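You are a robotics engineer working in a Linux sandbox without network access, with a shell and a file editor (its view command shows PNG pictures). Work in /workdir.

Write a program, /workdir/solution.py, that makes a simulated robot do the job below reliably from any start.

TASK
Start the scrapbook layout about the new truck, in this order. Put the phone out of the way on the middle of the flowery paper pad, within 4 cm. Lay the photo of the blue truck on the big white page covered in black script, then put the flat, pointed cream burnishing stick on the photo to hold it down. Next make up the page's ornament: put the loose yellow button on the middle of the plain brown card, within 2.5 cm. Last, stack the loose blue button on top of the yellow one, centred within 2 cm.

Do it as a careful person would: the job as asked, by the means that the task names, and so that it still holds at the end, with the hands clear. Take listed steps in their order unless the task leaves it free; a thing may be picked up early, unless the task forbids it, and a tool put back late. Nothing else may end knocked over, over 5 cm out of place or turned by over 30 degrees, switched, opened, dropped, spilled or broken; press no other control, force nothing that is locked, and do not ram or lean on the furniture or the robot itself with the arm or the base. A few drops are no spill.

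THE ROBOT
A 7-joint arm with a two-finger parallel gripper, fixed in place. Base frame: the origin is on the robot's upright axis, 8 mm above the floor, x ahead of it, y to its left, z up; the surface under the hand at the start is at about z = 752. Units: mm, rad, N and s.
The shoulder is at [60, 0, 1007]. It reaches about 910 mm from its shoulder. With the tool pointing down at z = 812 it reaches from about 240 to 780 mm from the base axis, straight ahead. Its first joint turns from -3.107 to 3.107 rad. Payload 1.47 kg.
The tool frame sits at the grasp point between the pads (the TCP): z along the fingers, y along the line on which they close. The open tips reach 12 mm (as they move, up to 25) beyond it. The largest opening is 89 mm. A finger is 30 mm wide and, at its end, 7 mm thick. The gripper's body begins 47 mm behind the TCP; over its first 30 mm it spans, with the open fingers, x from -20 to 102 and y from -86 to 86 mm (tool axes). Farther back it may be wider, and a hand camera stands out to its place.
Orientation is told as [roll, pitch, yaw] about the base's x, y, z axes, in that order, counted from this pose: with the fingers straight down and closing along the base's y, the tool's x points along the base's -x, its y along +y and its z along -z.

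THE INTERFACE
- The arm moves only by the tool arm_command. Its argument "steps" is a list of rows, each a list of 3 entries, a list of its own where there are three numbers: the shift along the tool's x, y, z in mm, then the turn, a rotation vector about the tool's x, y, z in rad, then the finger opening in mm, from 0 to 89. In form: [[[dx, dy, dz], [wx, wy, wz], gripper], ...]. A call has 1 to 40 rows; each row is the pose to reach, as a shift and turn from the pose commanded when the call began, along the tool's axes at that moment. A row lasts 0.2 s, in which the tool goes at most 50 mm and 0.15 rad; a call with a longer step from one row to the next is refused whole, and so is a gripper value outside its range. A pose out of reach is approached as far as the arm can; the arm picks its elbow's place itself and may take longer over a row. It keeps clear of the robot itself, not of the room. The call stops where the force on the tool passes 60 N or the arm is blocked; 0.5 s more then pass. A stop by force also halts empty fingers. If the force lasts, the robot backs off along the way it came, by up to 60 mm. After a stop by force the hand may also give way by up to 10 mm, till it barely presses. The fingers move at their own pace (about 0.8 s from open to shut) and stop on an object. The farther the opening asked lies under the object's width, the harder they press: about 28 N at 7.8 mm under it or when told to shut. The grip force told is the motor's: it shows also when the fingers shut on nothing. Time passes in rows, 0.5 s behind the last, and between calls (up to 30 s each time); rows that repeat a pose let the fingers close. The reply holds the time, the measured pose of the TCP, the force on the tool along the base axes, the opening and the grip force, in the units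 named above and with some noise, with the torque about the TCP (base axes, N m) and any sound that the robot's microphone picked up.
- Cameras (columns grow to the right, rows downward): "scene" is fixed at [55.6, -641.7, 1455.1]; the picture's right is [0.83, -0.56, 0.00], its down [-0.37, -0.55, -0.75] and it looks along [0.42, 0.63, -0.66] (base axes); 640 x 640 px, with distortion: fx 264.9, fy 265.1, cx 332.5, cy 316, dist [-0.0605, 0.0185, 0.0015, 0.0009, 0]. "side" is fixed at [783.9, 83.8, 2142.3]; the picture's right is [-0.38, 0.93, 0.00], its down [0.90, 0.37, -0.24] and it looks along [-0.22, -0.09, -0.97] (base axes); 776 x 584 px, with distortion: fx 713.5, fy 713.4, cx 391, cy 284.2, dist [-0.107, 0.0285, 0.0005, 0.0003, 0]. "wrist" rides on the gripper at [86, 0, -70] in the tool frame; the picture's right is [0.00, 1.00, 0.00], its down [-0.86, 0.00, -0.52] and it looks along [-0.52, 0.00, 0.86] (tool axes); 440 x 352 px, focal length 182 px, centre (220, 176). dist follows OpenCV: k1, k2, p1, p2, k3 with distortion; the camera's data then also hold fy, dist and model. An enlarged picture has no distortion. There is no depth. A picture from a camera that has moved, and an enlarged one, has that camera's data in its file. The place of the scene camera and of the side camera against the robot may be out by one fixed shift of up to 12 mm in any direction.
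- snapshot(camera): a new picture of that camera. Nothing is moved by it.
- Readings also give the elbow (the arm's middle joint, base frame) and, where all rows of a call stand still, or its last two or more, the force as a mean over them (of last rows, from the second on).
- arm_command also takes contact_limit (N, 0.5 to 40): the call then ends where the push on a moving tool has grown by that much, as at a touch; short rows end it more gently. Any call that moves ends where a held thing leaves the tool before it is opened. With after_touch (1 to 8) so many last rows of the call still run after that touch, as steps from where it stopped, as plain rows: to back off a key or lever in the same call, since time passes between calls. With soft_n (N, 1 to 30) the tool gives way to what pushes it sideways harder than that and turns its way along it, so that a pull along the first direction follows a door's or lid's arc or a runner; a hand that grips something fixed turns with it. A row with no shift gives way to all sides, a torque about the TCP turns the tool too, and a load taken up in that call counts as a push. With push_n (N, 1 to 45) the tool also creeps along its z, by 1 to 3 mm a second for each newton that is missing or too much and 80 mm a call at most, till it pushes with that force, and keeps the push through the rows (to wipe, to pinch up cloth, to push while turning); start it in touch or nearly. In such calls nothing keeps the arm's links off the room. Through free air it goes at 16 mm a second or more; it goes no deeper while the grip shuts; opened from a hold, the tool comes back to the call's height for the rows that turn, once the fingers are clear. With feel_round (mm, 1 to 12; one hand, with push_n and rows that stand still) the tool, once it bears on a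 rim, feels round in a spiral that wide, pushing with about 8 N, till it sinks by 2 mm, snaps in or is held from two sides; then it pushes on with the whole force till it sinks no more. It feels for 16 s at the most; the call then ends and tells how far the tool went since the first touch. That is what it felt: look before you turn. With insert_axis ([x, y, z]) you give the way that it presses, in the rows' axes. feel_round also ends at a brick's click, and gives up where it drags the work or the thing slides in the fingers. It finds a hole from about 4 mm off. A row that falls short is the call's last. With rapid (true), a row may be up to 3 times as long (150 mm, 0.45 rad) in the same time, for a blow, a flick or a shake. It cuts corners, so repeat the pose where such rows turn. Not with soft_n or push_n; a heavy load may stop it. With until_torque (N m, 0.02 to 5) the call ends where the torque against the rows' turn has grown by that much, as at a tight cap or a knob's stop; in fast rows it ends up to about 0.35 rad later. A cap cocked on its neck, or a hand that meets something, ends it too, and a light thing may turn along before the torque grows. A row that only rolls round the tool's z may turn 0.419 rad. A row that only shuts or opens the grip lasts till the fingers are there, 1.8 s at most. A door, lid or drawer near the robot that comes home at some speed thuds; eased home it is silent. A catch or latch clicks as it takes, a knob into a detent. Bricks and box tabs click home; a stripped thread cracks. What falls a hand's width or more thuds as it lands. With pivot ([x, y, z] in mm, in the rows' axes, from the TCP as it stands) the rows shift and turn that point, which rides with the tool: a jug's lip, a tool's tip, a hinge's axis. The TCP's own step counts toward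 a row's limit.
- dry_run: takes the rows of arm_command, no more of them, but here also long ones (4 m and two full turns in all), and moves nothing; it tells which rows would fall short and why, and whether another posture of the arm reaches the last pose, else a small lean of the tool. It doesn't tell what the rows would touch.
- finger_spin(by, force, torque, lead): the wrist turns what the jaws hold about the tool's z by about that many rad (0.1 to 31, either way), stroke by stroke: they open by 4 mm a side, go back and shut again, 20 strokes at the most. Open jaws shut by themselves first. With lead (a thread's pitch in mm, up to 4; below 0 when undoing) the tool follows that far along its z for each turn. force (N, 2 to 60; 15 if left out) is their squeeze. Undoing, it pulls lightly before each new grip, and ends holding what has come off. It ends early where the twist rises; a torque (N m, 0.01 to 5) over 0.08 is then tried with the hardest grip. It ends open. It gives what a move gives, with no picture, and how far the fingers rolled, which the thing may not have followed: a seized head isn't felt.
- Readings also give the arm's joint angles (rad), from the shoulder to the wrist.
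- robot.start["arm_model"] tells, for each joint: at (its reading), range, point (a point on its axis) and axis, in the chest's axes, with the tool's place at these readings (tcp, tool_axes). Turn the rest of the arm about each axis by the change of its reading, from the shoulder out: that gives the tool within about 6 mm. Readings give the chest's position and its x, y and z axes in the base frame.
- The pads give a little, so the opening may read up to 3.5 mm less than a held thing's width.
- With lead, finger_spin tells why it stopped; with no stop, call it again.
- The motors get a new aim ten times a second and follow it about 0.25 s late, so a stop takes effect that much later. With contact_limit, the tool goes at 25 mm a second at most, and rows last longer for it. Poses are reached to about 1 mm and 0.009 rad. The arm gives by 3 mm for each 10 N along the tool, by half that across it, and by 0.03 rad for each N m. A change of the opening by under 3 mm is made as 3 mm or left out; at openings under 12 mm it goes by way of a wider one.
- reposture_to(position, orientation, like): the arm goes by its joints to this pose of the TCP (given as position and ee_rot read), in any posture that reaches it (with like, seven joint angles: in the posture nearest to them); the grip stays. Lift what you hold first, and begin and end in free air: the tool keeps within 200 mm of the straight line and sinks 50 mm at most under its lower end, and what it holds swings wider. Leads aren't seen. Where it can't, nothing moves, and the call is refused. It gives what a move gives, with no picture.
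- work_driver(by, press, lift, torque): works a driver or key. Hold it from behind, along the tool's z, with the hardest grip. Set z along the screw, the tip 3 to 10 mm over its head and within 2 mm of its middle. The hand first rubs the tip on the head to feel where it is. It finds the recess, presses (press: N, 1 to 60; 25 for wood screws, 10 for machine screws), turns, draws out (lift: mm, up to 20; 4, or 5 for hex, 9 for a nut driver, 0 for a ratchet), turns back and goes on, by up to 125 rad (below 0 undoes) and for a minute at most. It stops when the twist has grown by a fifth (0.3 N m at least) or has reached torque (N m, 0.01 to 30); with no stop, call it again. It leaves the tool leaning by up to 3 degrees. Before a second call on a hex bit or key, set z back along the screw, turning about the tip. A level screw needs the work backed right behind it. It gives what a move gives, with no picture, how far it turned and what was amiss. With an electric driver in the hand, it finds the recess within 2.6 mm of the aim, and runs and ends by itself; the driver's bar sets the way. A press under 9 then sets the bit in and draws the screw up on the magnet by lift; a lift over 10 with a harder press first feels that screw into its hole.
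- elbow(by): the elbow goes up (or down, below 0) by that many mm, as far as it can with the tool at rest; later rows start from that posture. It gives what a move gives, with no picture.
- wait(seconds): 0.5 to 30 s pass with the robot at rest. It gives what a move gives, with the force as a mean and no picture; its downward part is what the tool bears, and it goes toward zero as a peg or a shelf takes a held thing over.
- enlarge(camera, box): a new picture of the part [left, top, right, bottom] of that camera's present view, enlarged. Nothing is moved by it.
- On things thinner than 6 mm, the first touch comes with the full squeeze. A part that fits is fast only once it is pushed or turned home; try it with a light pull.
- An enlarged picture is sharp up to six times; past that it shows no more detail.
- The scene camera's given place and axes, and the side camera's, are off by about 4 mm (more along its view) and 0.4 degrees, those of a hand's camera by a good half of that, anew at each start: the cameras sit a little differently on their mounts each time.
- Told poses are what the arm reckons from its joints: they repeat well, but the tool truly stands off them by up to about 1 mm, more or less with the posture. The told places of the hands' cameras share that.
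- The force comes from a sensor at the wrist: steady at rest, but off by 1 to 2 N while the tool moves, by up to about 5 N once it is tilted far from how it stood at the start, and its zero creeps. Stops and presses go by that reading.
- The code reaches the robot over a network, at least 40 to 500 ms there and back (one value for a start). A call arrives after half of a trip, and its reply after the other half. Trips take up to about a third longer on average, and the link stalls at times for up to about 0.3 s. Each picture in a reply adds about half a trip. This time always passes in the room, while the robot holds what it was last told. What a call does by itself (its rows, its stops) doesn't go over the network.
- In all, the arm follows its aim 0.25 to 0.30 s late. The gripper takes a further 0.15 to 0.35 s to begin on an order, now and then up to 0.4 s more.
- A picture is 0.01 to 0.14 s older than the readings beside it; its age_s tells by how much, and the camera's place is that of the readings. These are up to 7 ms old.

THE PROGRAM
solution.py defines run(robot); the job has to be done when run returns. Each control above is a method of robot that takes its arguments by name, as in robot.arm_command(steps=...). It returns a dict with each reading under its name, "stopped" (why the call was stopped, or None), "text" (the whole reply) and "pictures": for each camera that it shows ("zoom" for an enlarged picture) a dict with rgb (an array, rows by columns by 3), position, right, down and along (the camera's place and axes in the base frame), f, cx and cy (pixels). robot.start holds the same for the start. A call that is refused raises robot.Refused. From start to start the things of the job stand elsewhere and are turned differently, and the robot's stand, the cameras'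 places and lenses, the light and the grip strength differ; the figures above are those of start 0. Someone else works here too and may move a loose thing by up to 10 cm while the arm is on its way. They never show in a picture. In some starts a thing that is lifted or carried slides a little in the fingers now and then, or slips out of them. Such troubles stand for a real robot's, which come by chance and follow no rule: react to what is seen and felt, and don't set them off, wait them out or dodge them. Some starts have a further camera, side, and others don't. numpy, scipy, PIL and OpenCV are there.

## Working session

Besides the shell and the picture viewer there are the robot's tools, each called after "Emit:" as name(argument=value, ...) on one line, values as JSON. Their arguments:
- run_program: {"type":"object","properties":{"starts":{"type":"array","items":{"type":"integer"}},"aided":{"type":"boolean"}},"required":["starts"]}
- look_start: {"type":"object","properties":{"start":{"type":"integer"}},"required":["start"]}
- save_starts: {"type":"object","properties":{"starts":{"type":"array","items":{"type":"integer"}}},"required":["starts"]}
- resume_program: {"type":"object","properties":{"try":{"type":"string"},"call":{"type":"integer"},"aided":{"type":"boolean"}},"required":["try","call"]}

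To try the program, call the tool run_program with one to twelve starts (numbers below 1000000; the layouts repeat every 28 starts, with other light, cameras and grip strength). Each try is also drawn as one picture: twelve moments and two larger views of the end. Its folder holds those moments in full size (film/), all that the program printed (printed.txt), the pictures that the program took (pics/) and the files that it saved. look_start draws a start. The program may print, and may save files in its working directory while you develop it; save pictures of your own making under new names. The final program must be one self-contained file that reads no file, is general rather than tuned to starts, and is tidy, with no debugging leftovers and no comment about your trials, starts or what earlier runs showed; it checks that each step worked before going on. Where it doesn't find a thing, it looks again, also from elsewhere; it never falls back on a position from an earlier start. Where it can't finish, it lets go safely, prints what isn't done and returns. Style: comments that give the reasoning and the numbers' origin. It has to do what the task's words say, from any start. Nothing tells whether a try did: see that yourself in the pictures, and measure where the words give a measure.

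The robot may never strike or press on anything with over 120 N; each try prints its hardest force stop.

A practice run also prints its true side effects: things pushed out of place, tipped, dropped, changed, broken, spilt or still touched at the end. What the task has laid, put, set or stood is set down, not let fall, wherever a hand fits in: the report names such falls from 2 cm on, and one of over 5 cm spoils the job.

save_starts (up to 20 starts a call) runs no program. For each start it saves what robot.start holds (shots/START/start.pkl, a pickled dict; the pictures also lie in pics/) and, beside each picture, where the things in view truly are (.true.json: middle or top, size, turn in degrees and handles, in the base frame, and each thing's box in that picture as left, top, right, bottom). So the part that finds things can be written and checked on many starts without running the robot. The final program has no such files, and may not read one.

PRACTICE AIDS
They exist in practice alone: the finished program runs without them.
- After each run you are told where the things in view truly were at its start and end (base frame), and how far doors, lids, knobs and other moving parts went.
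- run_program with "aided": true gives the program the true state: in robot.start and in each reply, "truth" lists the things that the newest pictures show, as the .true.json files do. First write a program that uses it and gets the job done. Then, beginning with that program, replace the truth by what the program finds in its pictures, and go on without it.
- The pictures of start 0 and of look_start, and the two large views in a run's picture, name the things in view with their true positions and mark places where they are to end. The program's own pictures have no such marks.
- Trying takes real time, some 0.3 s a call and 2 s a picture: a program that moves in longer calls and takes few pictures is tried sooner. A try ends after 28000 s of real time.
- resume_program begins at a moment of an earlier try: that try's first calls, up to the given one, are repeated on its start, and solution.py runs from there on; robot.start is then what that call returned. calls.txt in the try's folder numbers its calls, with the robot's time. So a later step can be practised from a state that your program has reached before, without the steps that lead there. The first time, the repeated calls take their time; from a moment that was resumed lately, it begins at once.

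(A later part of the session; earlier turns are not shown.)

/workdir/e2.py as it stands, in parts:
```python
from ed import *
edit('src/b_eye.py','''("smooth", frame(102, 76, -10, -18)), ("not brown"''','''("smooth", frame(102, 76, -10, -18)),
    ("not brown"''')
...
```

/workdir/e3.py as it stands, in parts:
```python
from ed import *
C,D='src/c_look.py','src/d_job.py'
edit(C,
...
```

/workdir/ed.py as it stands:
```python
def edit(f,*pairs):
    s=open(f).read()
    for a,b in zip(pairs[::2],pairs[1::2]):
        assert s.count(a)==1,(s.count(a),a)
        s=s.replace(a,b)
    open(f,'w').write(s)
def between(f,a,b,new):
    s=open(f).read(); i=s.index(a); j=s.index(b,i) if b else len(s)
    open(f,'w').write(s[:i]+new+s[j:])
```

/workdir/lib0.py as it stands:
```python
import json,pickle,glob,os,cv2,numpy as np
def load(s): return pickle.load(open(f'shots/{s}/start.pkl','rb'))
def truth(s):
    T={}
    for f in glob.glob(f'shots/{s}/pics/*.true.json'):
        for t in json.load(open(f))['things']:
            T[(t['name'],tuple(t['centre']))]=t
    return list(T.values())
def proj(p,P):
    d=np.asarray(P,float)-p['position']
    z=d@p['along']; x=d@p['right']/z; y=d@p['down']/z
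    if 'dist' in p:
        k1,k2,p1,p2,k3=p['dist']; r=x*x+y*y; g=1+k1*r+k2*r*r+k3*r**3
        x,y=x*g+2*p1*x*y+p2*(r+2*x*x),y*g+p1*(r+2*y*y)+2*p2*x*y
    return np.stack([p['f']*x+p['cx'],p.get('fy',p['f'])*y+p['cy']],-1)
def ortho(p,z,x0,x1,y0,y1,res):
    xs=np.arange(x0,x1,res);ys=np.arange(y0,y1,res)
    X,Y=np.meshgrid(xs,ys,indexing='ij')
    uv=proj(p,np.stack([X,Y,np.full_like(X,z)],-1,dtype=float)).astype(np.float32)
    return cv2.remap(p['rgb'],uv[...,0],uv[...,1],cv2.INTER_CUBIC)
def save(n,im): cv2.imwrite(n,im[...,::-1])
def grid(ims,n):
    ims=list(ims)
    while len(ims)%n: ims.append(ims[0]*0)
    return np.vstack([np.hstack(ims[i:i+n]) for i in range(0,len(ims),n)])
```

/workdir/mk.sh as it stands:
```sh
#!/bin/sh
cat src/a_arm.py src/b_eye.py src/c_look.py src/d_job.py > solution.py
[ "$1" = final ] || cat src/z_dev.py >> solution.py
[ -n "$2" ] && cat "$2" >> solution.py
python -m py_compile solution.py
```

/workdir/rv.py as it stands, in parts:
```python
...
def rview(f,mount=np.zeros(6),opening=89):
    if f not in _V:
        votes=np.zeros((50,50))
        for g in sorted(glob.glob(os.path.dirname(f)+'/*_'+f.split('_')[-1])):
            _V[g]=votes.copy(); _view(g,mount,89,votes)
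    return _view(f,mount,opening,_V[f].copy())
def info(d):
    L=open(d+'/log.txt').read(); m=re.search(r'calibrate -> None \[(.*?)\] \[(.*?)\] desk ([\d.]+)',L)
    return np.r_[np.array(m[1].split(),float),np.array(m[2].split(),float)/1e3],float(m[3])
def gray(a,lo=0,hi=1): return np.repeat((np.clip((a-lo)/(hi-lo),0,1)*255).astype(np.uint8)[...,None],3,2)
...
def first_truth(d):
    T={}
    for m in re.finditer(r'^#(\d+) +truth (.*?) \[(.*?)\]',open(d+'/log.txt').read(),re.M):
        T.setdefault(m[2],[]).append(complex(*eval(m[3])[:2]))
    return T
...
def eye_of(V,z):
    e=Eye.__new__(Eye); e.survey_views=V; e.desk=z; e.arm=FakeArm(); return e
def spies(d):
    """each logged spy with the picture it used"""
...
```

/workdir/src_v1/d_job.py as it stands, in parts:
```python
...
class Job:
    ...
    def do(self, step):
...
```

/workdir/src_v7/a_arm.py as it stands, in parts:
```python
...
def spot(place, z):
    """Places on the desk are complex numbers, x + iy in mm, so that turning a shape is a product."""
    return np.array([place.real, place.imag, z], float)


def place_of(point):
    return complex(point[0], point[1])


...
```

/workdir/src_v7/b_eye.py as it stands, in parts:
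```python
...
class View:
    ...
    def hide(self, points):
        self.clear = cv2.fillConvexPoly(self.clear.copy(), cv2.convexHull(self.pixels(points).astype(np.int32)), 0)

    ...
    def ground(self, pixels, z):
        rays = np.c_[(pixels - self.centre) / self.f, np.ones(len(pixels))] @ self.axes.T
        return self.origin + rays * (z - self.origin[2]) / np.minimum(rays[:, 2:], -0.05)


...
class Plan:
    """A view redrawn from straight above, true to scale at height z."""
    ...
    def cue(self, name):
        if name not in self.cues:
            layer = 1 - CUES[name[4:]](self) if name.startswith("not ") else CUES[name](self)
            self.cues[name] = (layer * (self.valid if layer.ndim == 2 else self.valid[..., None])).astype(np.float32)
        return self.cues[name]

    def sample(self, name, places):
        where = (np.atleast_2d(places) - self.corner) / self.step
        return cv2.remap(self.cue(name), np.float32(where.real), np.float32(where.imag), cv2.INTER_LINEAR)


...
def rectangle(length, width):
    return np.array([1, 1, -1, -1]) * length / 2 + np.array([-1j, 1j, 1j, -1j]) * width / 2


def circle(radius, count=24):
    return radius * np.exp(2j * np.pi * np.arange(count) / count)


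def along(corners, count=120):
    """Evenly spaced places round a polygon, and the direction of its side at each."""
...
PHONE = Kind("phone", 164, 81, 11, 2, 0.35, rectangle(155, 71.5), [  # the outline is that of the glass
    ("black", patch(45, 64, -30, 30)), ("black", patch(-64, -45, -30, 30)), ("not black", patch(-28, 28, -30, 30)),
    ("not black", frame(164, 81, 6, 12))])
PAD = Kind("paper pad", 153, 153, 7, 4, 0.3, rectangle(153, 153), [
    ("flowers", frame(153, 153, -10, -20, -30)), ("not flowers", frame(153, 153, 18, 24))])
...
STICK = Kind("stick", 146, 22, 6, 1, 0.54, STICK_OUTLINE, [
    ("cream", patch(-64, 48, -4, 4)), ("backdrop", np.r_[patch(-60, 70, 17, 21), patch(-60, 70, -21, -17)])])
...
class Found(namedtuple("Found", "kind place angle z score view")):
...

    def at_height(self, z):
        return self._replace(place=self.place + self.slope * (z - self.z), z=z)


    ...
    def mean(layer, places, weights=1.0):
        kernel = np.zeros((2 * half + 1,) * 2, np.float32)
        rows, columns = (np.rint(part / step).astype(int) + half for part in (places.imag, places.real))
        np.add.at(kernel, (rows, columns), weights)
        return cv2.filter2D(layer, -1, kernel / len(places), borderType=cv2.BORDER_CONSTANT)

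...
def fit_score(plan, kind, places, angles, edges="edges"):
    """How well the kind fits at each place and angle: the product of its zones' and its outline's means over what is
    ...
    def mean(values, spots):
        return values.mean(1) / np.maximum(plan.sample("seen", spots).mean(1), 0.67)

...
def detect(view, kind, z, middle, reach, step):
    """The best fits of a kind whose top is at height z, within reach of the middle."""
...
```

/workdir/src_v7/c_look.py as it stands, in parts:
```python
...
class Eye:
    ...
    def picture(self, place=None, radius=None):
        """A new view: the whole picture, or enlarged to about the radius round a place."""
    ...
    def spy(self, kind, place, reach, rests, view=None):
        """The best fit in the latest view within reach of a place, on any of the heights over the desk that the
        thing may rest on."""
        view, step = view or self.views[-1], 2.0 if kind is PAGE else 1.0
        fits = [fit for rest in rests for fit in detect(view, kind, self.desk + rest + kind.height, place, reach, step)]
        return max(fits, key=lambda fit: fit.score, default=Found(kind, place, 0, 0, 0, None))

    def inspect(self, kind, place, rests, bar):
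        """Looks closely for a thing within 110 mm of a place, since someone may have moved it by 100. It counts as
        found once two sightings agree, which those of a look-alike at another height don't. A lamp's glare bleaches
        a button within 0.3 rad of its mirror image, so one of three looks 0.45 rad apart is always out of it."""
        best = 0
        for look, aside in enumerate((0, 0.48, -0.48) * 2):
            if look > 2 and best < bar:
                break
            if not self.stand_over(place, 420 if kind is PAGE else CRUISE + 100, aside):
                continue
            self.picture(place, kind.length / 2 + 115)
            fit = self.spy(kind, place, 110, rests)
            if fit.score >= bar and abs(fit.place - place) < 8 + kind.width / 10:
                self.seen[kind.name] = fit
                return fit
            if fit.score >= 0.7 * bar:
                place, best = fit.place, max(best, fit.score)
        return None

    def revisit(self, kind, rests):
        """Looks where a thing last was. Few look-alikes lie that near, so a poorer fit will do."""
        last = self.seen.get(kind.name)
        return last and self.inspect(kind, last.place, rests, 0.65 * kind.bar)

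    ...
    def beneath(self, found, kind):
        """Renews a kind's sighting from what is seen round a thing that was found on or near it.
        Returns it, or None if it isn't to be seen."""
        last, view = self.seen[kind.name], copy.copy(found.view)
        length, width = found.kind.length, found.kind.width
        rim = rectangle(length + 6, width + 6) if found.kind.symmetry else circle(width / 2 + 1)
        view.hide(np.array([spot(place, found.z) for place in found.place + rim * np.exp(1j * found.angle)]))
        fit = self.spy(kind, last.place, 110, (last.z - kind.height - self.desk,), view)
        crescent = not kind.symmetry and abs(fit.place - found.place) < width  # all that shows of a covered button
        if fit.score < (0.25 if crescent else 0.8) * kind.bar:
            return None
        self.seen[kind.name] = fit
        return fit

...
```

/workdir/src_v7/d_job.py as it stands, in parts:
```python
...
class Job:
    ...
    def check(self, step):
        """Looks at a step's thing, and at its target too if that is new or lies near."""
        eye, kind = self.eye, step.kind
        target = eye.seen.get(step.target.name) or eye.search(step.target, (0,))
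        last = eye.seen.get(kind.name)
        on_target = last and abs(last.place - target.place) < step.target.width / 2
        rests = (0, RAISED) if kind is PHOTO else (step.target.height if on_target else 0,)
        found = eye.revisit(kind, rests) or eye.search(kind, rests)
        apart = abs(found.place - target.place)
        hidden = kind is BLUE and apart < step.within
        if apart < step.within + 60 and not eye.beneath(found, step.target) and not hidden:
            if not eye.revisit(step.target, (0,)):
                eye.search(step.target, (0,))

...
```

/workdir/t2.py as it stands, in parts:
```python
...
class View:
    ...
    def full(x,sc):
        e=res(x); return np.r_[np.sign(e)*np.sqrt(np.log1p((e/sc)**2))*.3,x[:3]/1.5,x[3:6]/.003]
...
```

```bash
cd /workdir && python - <<'E'
import glob,re,collections,numpy as np
S=collections.defaultdict(list)
for d in sorted(glob.glob('runs/*/log.txt')):
    if int(d[5:8])<31: continue
    for m in re.finditer(r'^#(\d+) spy (.*?) (-?\d+),(-?\d+) (\d+) \[(.*?)\]( *)-> <.* s(\d\.\d+)>',open(d).read(),re.M):
        S[(m[2],'under' if len(m[7])>1 else m[5])].append((float(m[8]),d[5:-8].replace('_start','s')+'#'+m[1]))
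for k,v in sorted(S.items()):
    if k[1]=='6' or k==('yellow button','under'): continue
    v.sort(); print(k,len(v),'median %.2f'%np.median([a for a,_ in v]),' '.join(f'{a}:{b}' for a,b in v[:6]))
E
```

```text
('blue button', '110') 184 median 0.97 0.06:036s42#326 0.46:044s79#300 0.55:036s42#330 0.59:044s79#298 0.65:050s79#89 0.89:036s42#342
('blue button', '15') 73 median 0.95 0.88:033s22#276 0.88:040s79#136 0.88:040s79#146 0.9:044s79#268 0.91:036s42#333 0.93:036s42#347
('card', '110') 42 median 0.96 0.12:050s79#65 0.13:050s79#69 0.17:050s79#67 0.69:039s63#93 0.84:050s79#61 0.87:040s58#92
('card', 'under') 120 median 0.96 0.5:044s79#216 0.62:044s79#176 0.62:044s79#186 0.62:044s79#196 0.64:039s63#121 0.64:044s79#206
('page', '110') 43 median 1.00 0.96:039s63#51 0.98:039s56#50 0.98:039s70#52 0.99:031s9#50 0.99:036s42#86 0.99:045s62#50
('page', 'under') 74 median 0.93 0.86:049s66#141 0.86:049s72#141 0.87:031s12#155 0.87:039s64#71 0.87:049s72#72 0.88:038s32#107
('paper pad', '110') 45 median 0.58 0.11:050s79#21 0.12:050s79#17 0.12:050s79#19 0.51:031s12#29 0.51:036s42#29 0.51:039s64#29
('paper pad', 'under') 75 median 0.41 0.26:032s20#48 0.34:031s12#153 0.34:036s42#84 0.34:045s57#49 0.35:031s12#49 0.35:031s15#139
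('phone', '110') 200 median 0.80 0.62:033s25#49 0.64:036s43#67 0.66:036s32#67 0.67:036s51#49 0.68:038s43#67 0.7:033s25#47
('phone', '15') 89 median 0.73 0.34:033s25#52 0.4:036s32#70 0.41:033s22#52 0.41:036s32#52 0.45:036s43#70 0.45:036s51#52
('photo', '110') 118 median 0.79 0.29:033s25#267 0.44:032s20#137 0.47:031s9#140 0.47:049s66#141 0.48:040s71#155 0.51:031s11#140
('photo', '15') 40 median 0.86 0.64:032s20#55 0.72:040s71#55 0.75:038s51#89 0.76:039s63#56 0.78:031s11#55 0.79:031s13#56
('photo', 'under') 93 median 0.80 0.48:033s25#269 0.52:033s25#145 0.59:032s20#139 0.59:035s10#41 0.6:032s20#87 0.61:031s9#142
('stick', '110') 275 median 0.68 0.0:032s17#174 0.14:032s17#149 0.16:032s17#122 0.16:032s17#147 0.16:036s42#119 0.17:032s17#201
('stick', '15') 107 median 0.72 0.0:032s18#102 0.0:032s18#108 0.0:032s18#114 0.0:032s18#120 0.0:032s18#126 0.0:032s18#132
('stick on its edge', '110') 3 median 0.56 0.5:032s17#95 0.56:032s17#93 0.57:032s17#97
('yellow button', '110') 174 median 0.96 0.0:045s79#128 0.0:045s79#145 0.0:045s79#162 0.0:045s79#183 0.0:045s79#200 0.0:045s79#99
('yellow button', '15') 72 median 0.95 0.51:044s79#179 0.63:044s79#189 0.78:044s79#209 0.86:044s79#415 0.88:033s22#233 0.88:044s79#199
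```

```bash
cd /workdir && export OMP_NUM_THREADS=1 && python - <<'E'
from ed import *
edit('src/b_eye.py','''    def at_height(self, z):''','''    def masked(self, view):
        """A copy of the view in which it counts as out of sight, so that it doesn't tell against what lies under it."""
        view, length, width = copy.copy(view), self.kind.length, self.kind.width
        rim = rectangle(length + 6, width + 6) if self.kind.symmetry else circle(width / 2 + 1)
        view.hide(np.array([spot(place, self.z) for place in self.place + rim * np.exp(1j * self.angle)]))
        return view

    def at_height(self, z):''')
f='src/c_look.py'
between(f,'        last, view = self.seen[kind.name], copy.copy','        crescent =','''        last, width = self.seen[kind.name], found.kind.width
        fit = self.spy(kind, last.place, 110, (last.z - kind.height - self.desk,), found.masked(found.view))
''')
edit(f,'def inspect(self, kind, place, rests, bar):','def inspect(self, kind, place, rests, bar, cover=None):',
'''            self.picture(place, kind.length / 2 + 115)
            fit = self.spy(kind, place, 110, rests)
''','''            view = self.picture(place, kind.length / 2 + 115)
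            fit = self.spy(kind, place, 110, rests, cover.masked(view) if cover else view)
''',
'''    def revisit(self, kind, rests):
        """Looks where a thing last was. Few look-alikes lie that near, so a poorer fit will do."""''',
'''    def revisit(self, kind, rests, cover=None):
        """Looks where a thing last was, round the found thing that may cover it. Few look-alikes lie that near, so
        a poorer fit will do."""''',
'rests, 0.65 * kind.bar)','rests, 0.65 * kind.bar, cover)')
edit('src/d_job.py','if not eye.revisit(step.target, (0,)):','if not eye.revisit(step.target, (0,), found):')
E
awk 'length>120' src/[a-d]*.py
cat > t42.py <<'E'
from rv import *
d='runs/032_start20'; m,z=info(d)
L=[s for s in spies(d)]
for a,s in zip(L,L[1:]):
    if s['kind'] is PAD and s['under']:
        v=rview(s['f'],m); e=eye_of([],z); e.views=[v]
        ph=e.spy(PHONE,a['got'],20,(7,))
        print(s['n'],s['score'],s['f'],e.spy(PAD,s['place'],110,(0,),ph.masked(v))[1:5],e.spy(PAD,s['place'],110,(0,))[1:5])
E
python t42.py
```

```text
48 0.26 runs/032_start20/pics/060_zoom.png (np.complex128(715.1376771712398+222.92992760546457j), np.float64(-0.045385036266263785), 760.2, 0.4116030319738671) (np.complex128(714.668185148389+222.93841963620778j), np.float64(-0.05275022609866894), 760.2, 0.2803996219762269)
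135 0.41 runs/032_start20/pics/164_zoom.png (np.complex128(716.0274637256583+222.31819439400581j), np.float64(-0.05275022609866894), 760.2, 0.4183123212156937) (np.complex128(714.4373467021485+222.73559000143j), np.float64(-0.05275022609866894), 760.2, 0.28252940669428395)
```

```bash
cd /workdir && grep "leads stick" runs/049_start82/log.txt | cut -c1-200; for d in $(ls -d runs/03[1-9]* runs/04*); do grep -m1 "choose_grip <stick" $d/log.txt 2>/dev/null | sed "s/.*choose_grip <stick [^>]* s\([0-9.]*\)>.*/\1:${d#runs/}/"; done | sort | sed 's/_start/s/' | tr '\n' ' '; echo; cat t13.py | head -30
```

```text
#71 leads stick -> [<stick 432.2,42.5 a341 z769.7 s0.54> <stick 554.9,381.7 a537 z769.7 s0.48> <stick 472.9,450.1 a85 z769.7 s0.46>] 
#84 leads stick -> [<stick 430.2,40.6 a336 z769.7 s0.87> <stick 484.9,443.7 a89 z769.7 s0.48> <stick 545.8,384.3 a354 z769.7 s0.47>] 
0.61:032s18 0.62:033s22 0.64:045s79 0.68:035s10 0.70:032s17 0.70:038s51 0.75:045s57 0.79:033s27 0.80:032s21 0.81:040s79 0.84:036s42 0.85:045s60 0.88:031s12 0.88:045s59 0.88:049s66 0.89:040s71 0.89:049s67 0.90:032s16 0.90:033s24 0.90:036s32 0.90:038s32 0.91:031s15 0.91:032s20 0.91:033s25 0.91:039s56 0.91:039s58 0.91:039s64 0.91:040s58 0.91:049s65 0.92:031s13 0.92:031s9 0.92:039s61 0.92:039s70 0.92:049s72 0.92:049s81 0.93:031s11 0.93:039s63 0.93:049s82 0.94:038s43 0.94:045s62 
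from rv import *
K=[globals()[k] for k in sys.argv[1:]]
for n,V,z,T in surveys():
    e=eye_of(V,z); o=[]
    for k in K:
        L=e.leads(k); t=T[NAMES[k.name]][0]
        g=[l for l in L if abs(l.place-t)<25]; b=[l.score for l in L if abs(l.place-t)>=25 and (k is not PAGE or abs(l.place-t)>200)]
        o.append(f"{k.name} {g[0].score if g else 0:.2f} e{abs(g[0].place-t) if g else 0:.0f} / {max(b,default=0):.2f}")
    print(n,' | '.join(o))
```

```bash
cd /workdir && export OMP_NUM_THREADS=1 && cat > t43.py <<'E'
from rv import *
tiles=[]
for d in ('045_start79','040_start79','032_start18','033_start22','032_start17','038_start51'):
    d='runs/'+d; m,z=info(d)
    s=next(s for s in spies(d) if s['kind'] is STICK and s['score']>.55)
    v=rview(s['f'],m); e=eye_of([],z); e.views=[v]
    f=e.spy(STICK,s['got'],30,(0,)); pl=Plan(v,f.place,f.z,110,1.0)
    zs=[pl.sample(n,f.place+zone*np.exp(1j*f.angle)).mean() for n,zone in STICK.zones]
    print(d,s['score'],'%.2f'%f.score,np.round(zs,2))
    tiles.append(cv2.resize(v.rgb,(396,317)))
cv2.imwrite('v/st.png',np.vstack([np.hstack(tiles[i:i+3]) for i in (0,3)])[...,::-1])
E
python t43.py
```

```text
runs/045_start79 0.64 0.64 [1.   0.89]
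runs/040_start79 0.81 0.77 [1.   0.88]
runs/032_start18 0.61 0.57 [1. 1.]
runs/033_start22 0.62 0.65 [1. 1.]
runs/032_start17 0.7 0.83 [1. 1.]
runs/038_start51 0.7 0.78 [1.   0.86]
```

View /workdir/v/st.png

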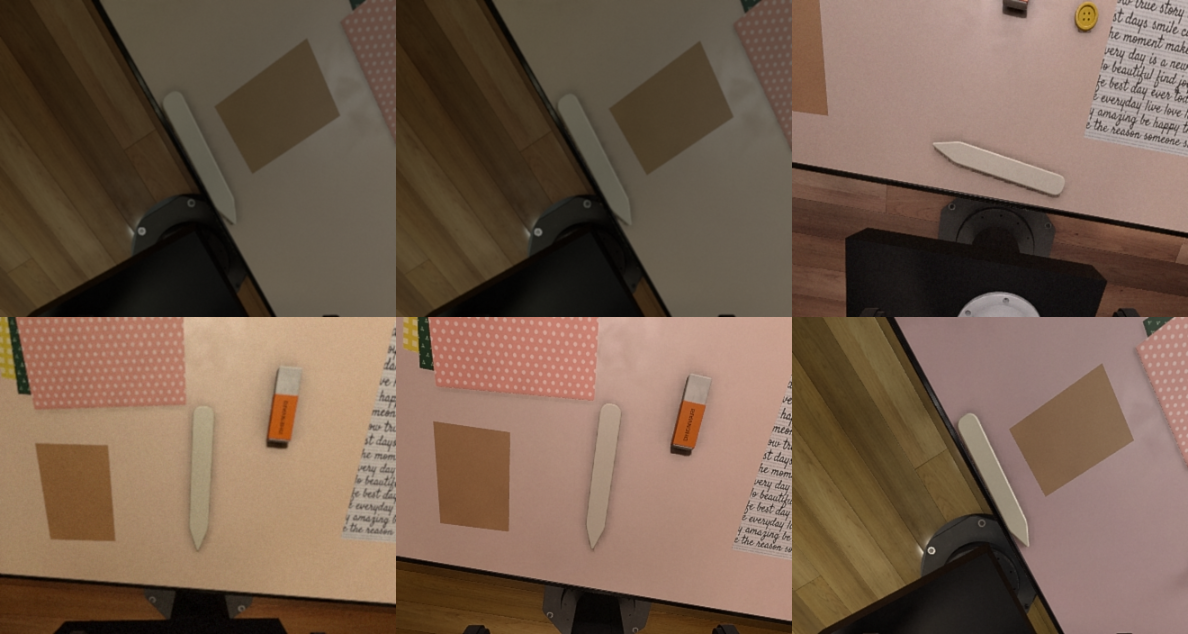

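```bash
cd /workdir && export OMP_NUM_THREADS=1 && cat > t44.py <<'E'
from rv import *
tiles=[]
for d in ('045_start79','032_start18','033_start22'):
    d='runs/'+d; m,z=info(d)
    s=next(s for s in spies(d) if s['kind'] is STICK and s['score']>.55)
    v=rview(s['f'],m); e=eye_of([],z); e.views=[v]
    F=detect(v,STICK,z+6,s['place'],110,1.0); f=max(F,key=lambda f:f.score)
    print(d,[f'{x.place:.0f} {np.degrees(x.angle):.0f} {x.score:.2f}' for x in F], first_truth(d)['paper burnisher'][:2])
    pl=Plan(v,f.place,f.z,90,1.0)
    o,sd=along(STICK.outline); sp=np.exp(1j*f.angle); P=f.place+o*sp
    fl=pl.sample('edges',P)[0]; sup=-((fl[:,0]-1j*fl[:,1])*(sd*sp)**2).real
    a=cv2.resize(gray(pl.light,-.5,.3),None,fx=2.5,fy=2.5); b=cv2.resize(gray(np.linalg.norm(pl.cue('edges'),axis=2)),None,fx=2.5,fy=2.5)
    for p,u in zip(P,sup):
        q=(p-pl.corner+.5+.5j)*2.5
        for im in (a,b): cv2.circle(im,(int(q.real),int(q.imag)),1,(0,255,0) if u>.5 else (255,0,0),-1)
    tiles.append(np.vstack([a,b]))
cv2.imwrite('v/st.png',np.hstack(tiles)[...,::-1])
E
python t44.py
```

```text
runs/045_start79 ['209+275j 270 0.83', '211+286j 449 0.29', '209+196j 268 0.17', '209+197j 452 0.14', '204+344j 97 0.15', '208+341j 275 0.15'] [(209+276j), (210+276j)]
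runs/032_start18 ['281+37j 83 0.64', '280+27j 263 0.36', '267-28j 256 0.18', '268-27j 435 0.14', '258+104j 270 0.22', '258+104j 451 0.17'] [(281+38j), (273-14j)]
runs/033_start22 ['371-8j 176 0.62', '378-8j 357 0.20', '444-8j 183 0.13', '444-7j 363 0.10', '260+6j 264 0.13', '260+4j 445 0.12'] [(369-8j), (368-8j)]
```

View /workdir/v/st.png

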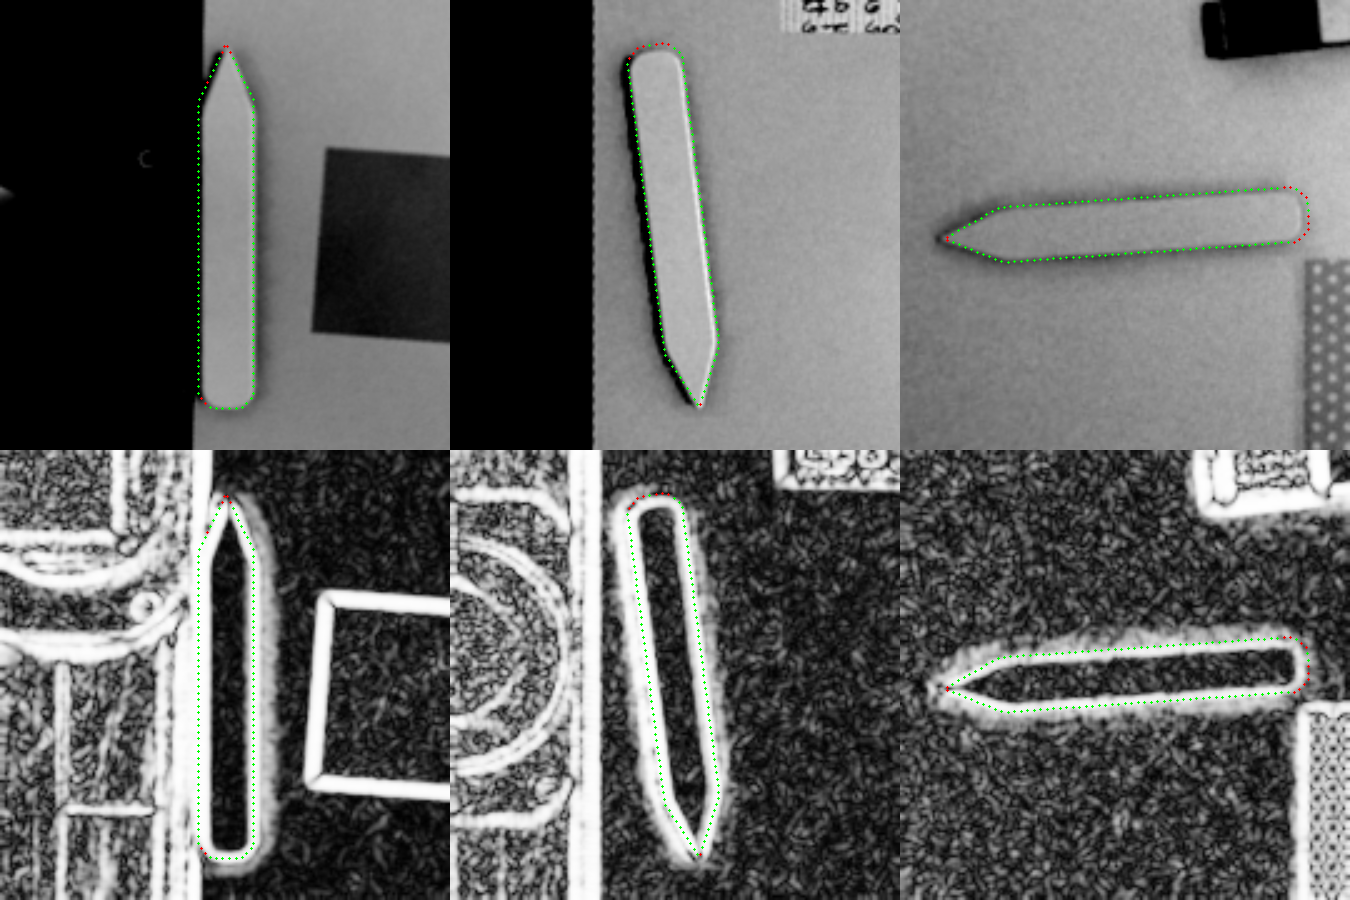

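```bash
cd /workdir && export OMP_NUM_THREADS=1 && cat > t45.py <<'E'
from rv import *
import multiprocessing as mp
def alt(pl,f):
    sh=np.arange(-3,3.1,1.0)*np.exp(1j*f.angle)
    return float(fit_score(pl,STICK,f.place+sh,np.full(len(sh),f.angle)).max())
def job(d):
    out=[]
    try: m,z=info(d)
    except Exception: return out
    T=np.array(first_truth(d).get('paper burnisher',[]))
    if not len(T): return out
    def add(tag,v,mid,reach,step):
        F=detect(v,STICK,z+6,mid,reach,step); pl=Plan(v,mid,z+6,reach+98,step)
        for true in (1,0):
            G=[f for f in F if (np.abs(T-f.place).min()<8 if true else np.abs(T-f.place).min()>40)]
            if G: out.append((tag,true,max(f.score for f in G),max(alt(pl,f) for f in G),d[5:]))
    for s in spies(d):
        if s['kind'] is STICK and s['reach']==110: add('close',rview(s['f'],m),s['place'],110,1.0)
    for f in sorted(glob.glob(d+'/pics/*_wrist.png'))[1:7]:
        v=rview(f,m); add('survey',v,place_of(v.ground(v.centre[None]*[1,.85],z+6)[0]),500,2.0)
    return out
R=sum(mp.Pool(os.cpu_count()).map(job,sorted(glob.glob('runs/0[345]*')),1),[])
for tag in ('close','survey'):
    for true in (1,0):
        A=[r for r in R if r[:2]==(tag,true)]
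        if tag=='survey': A=[(0,0,max(r[2] for r in A if r[4]==d),max(r[3] for r in A if r[4]==d),d) for d in {r[4] for r in A}]
        for i in (2,3):
            v=np.sort([r[i] for r in A]); print(tag,true,len(v),'old' if i==2 else 'new',np.round(v[:22] if true else v[-22:],2).tolist(),'median %.2f'%np.median(v))
E
nproc; timeout 570 python t45.py
```

```text
1
```

```bash
cd /workdir && export OMP_NUM_THREADS=1 && python t45.py > t45.out 2>&1; cat t45.out
```

```text
Still running in the background as job /tmp/bash_jobs.1000/8419b644a6c0 (pid 7232).
```

```bash
cd /workdir && cat t45.out
```

```text
multiprocessing.pool.RemoteTraceback: 
"""
Traceback (most recent call last):
  File "/workdir/t45.py", line 17, in job
    for s in spies(d):
             ~~~~~^^^
  File "/workdir/rv.py", line 55, in spies
    yield dict(n=n,f=F[n],kind=K[m[2]],place=complex(int(m[3]),int(m[4])),reach=int(m[5]),rests=tuple(map(float,m[6].split())),under=len(m[7])>1,got=complex(float(m[8]),float(m[9])),score=float(m[10]))
                               ~^^^^^^
KeyError: 'stick on its edge'
"""

The above exception was the direct cause of the following exception:

Traceback (most recent call last):
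  File "/workdir/t45.py", line 22, in <module>
    R=sum(mp.Pool(os.cpu_count()).map(job,sorted(glob.glob('runs/0[345]*')),1),[])
          ~~~~~~~~~~~~~~~~~~~~~~~~~~~^^^^^^^^^^^^^^^^^^^^^^^^^^^^^^^^^^^^^^^^^
KeyError: 'stick on its edge'
```

```bash
cd /workdir && export OMP_NUM_THREADS=1 && sed -i "s/kind=K\[m\[2\]\]/kind=K.get(m[2])/" rv.py && (python t45.py > t45.out 2>&1; cat t45.out)
```

```text
Still running in the background as job /tmp/bash_jobs.1000/4bb8d190622f (pid 7541).
```

```bash
cd /workdir && cat t45.out
```

```text
close 1 184 old [0.47, 0.48, 0.59, 0.62, 0.62, 0.62, 0.63, 0.63, 0.64, 0.64, 0.65, 0.65, 0.65, 0.65, 0.66, 0.66, 0.66, 0.66, 0.66, 0.66, 0.66, 0.66] median 0.69
close 1 184 new [0.49, 0.59, 0.63, 0.65, 0.65, 0.65, 0.65, 0.66, 0.66, 0.66, 0.66, 0.66, 0.66, 0.66, 0.66, 0.66, 0.66, 0.66, 0.67, 0.67, 0.67, 0.67] median 0.70
close 0 224 old [0.39, 0.39, 0.4, 0.4, 0.4, 0.4, 0.4, 0.4, 0.4, 0.41, 0.42, 0.43, 0.44, 0.45, 0.45, 0.47, 0.48, 0.5, 0.5, 0.5, 0.51, 0.52] median 0.18
close 0 224 new [0.4, 0.4, 0.4, 0.4, 0.4, 0.41, 0.41, 0.43, 0.44, 0.45, 0.45, 0.46, 0.47, 0.47, 0.48, 0.48, 0.5, 0.5, 0.51, 0.51, 0.52, 0.56] median 0.19
survey 1 38 old [0.32, 0.39, 0.4, 0.43, 0.44, 0.47, 0.52, 0.57, 0.57, 0.61, 0.61, 0.62, 0.62, 0.62, 0.63, 0.64, 0.75, 0.77, 0.79, 0.79, 0.81, 0.82] median 0.79
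survey 1 38 new [0.32, 0.42, 0.43, 0.45, 0.47, 0.47, 0.55, 0.57, 0.57, 0.61, 0.61, 0.62, 0.64, 0.65, 0.68, 0.69, 0.75, 0.79, 0.8, 0.82, 0.84, 0.84] median 0.81
survey 0 42 old [0.47, 0.47, 0.48, 0.48, 0.48, 0.48, 0.49, 0.5, 0.5, 0.51, 0.52, 0.52, 0.53, 0.53, 0.53, 0.54, 0.54, 0.55, 0.55, 0.56, 0.56, 0.57] median 0.47
survey 0 42 new [0.49, 0.5, 0.5, 0.5, 0.51, 0.52, 0.52, 0.52, 0.52, 0.53, 0.53, 0.54, 0.54, 0.54, 0.55, 0.55, 0.55, 0.56, 0.57, 0.57, 0.58, 0.63] median 0.49
```

```bash
cd /workdir && cp -r src src_v8 && ./mk.sh final && wc -l solution.py && awk 'length>120' solution.py; grep -n "print\|open(\|truth\|start [0-9]\|trial" solution.py; md5sum solution.py; python - <<'E'
import ast,re
s=open('/workdir/solution.py').read(); t=ast.parse(s)
names={n.name for n in ast.walk(t) if isinstance(n,(ast.FunctionDef,ast.ClassDef))}|{x.id for n in t.body if isinstance(n,ast.Assign) for x in ast.walk(n.targets[0]) if isinstance(x,ast.Name)}
print('unused:',[n for n in names if len(re.findall(r'\b'+n+r'\b',s))<2])
E
```

```text
1208 solution.py
1208:        print(f"Stopped, as {trouble}. Not done: {left}.")
2fc0a52b704662ceaf059b30ad4175df  solution.py
unused: []
```

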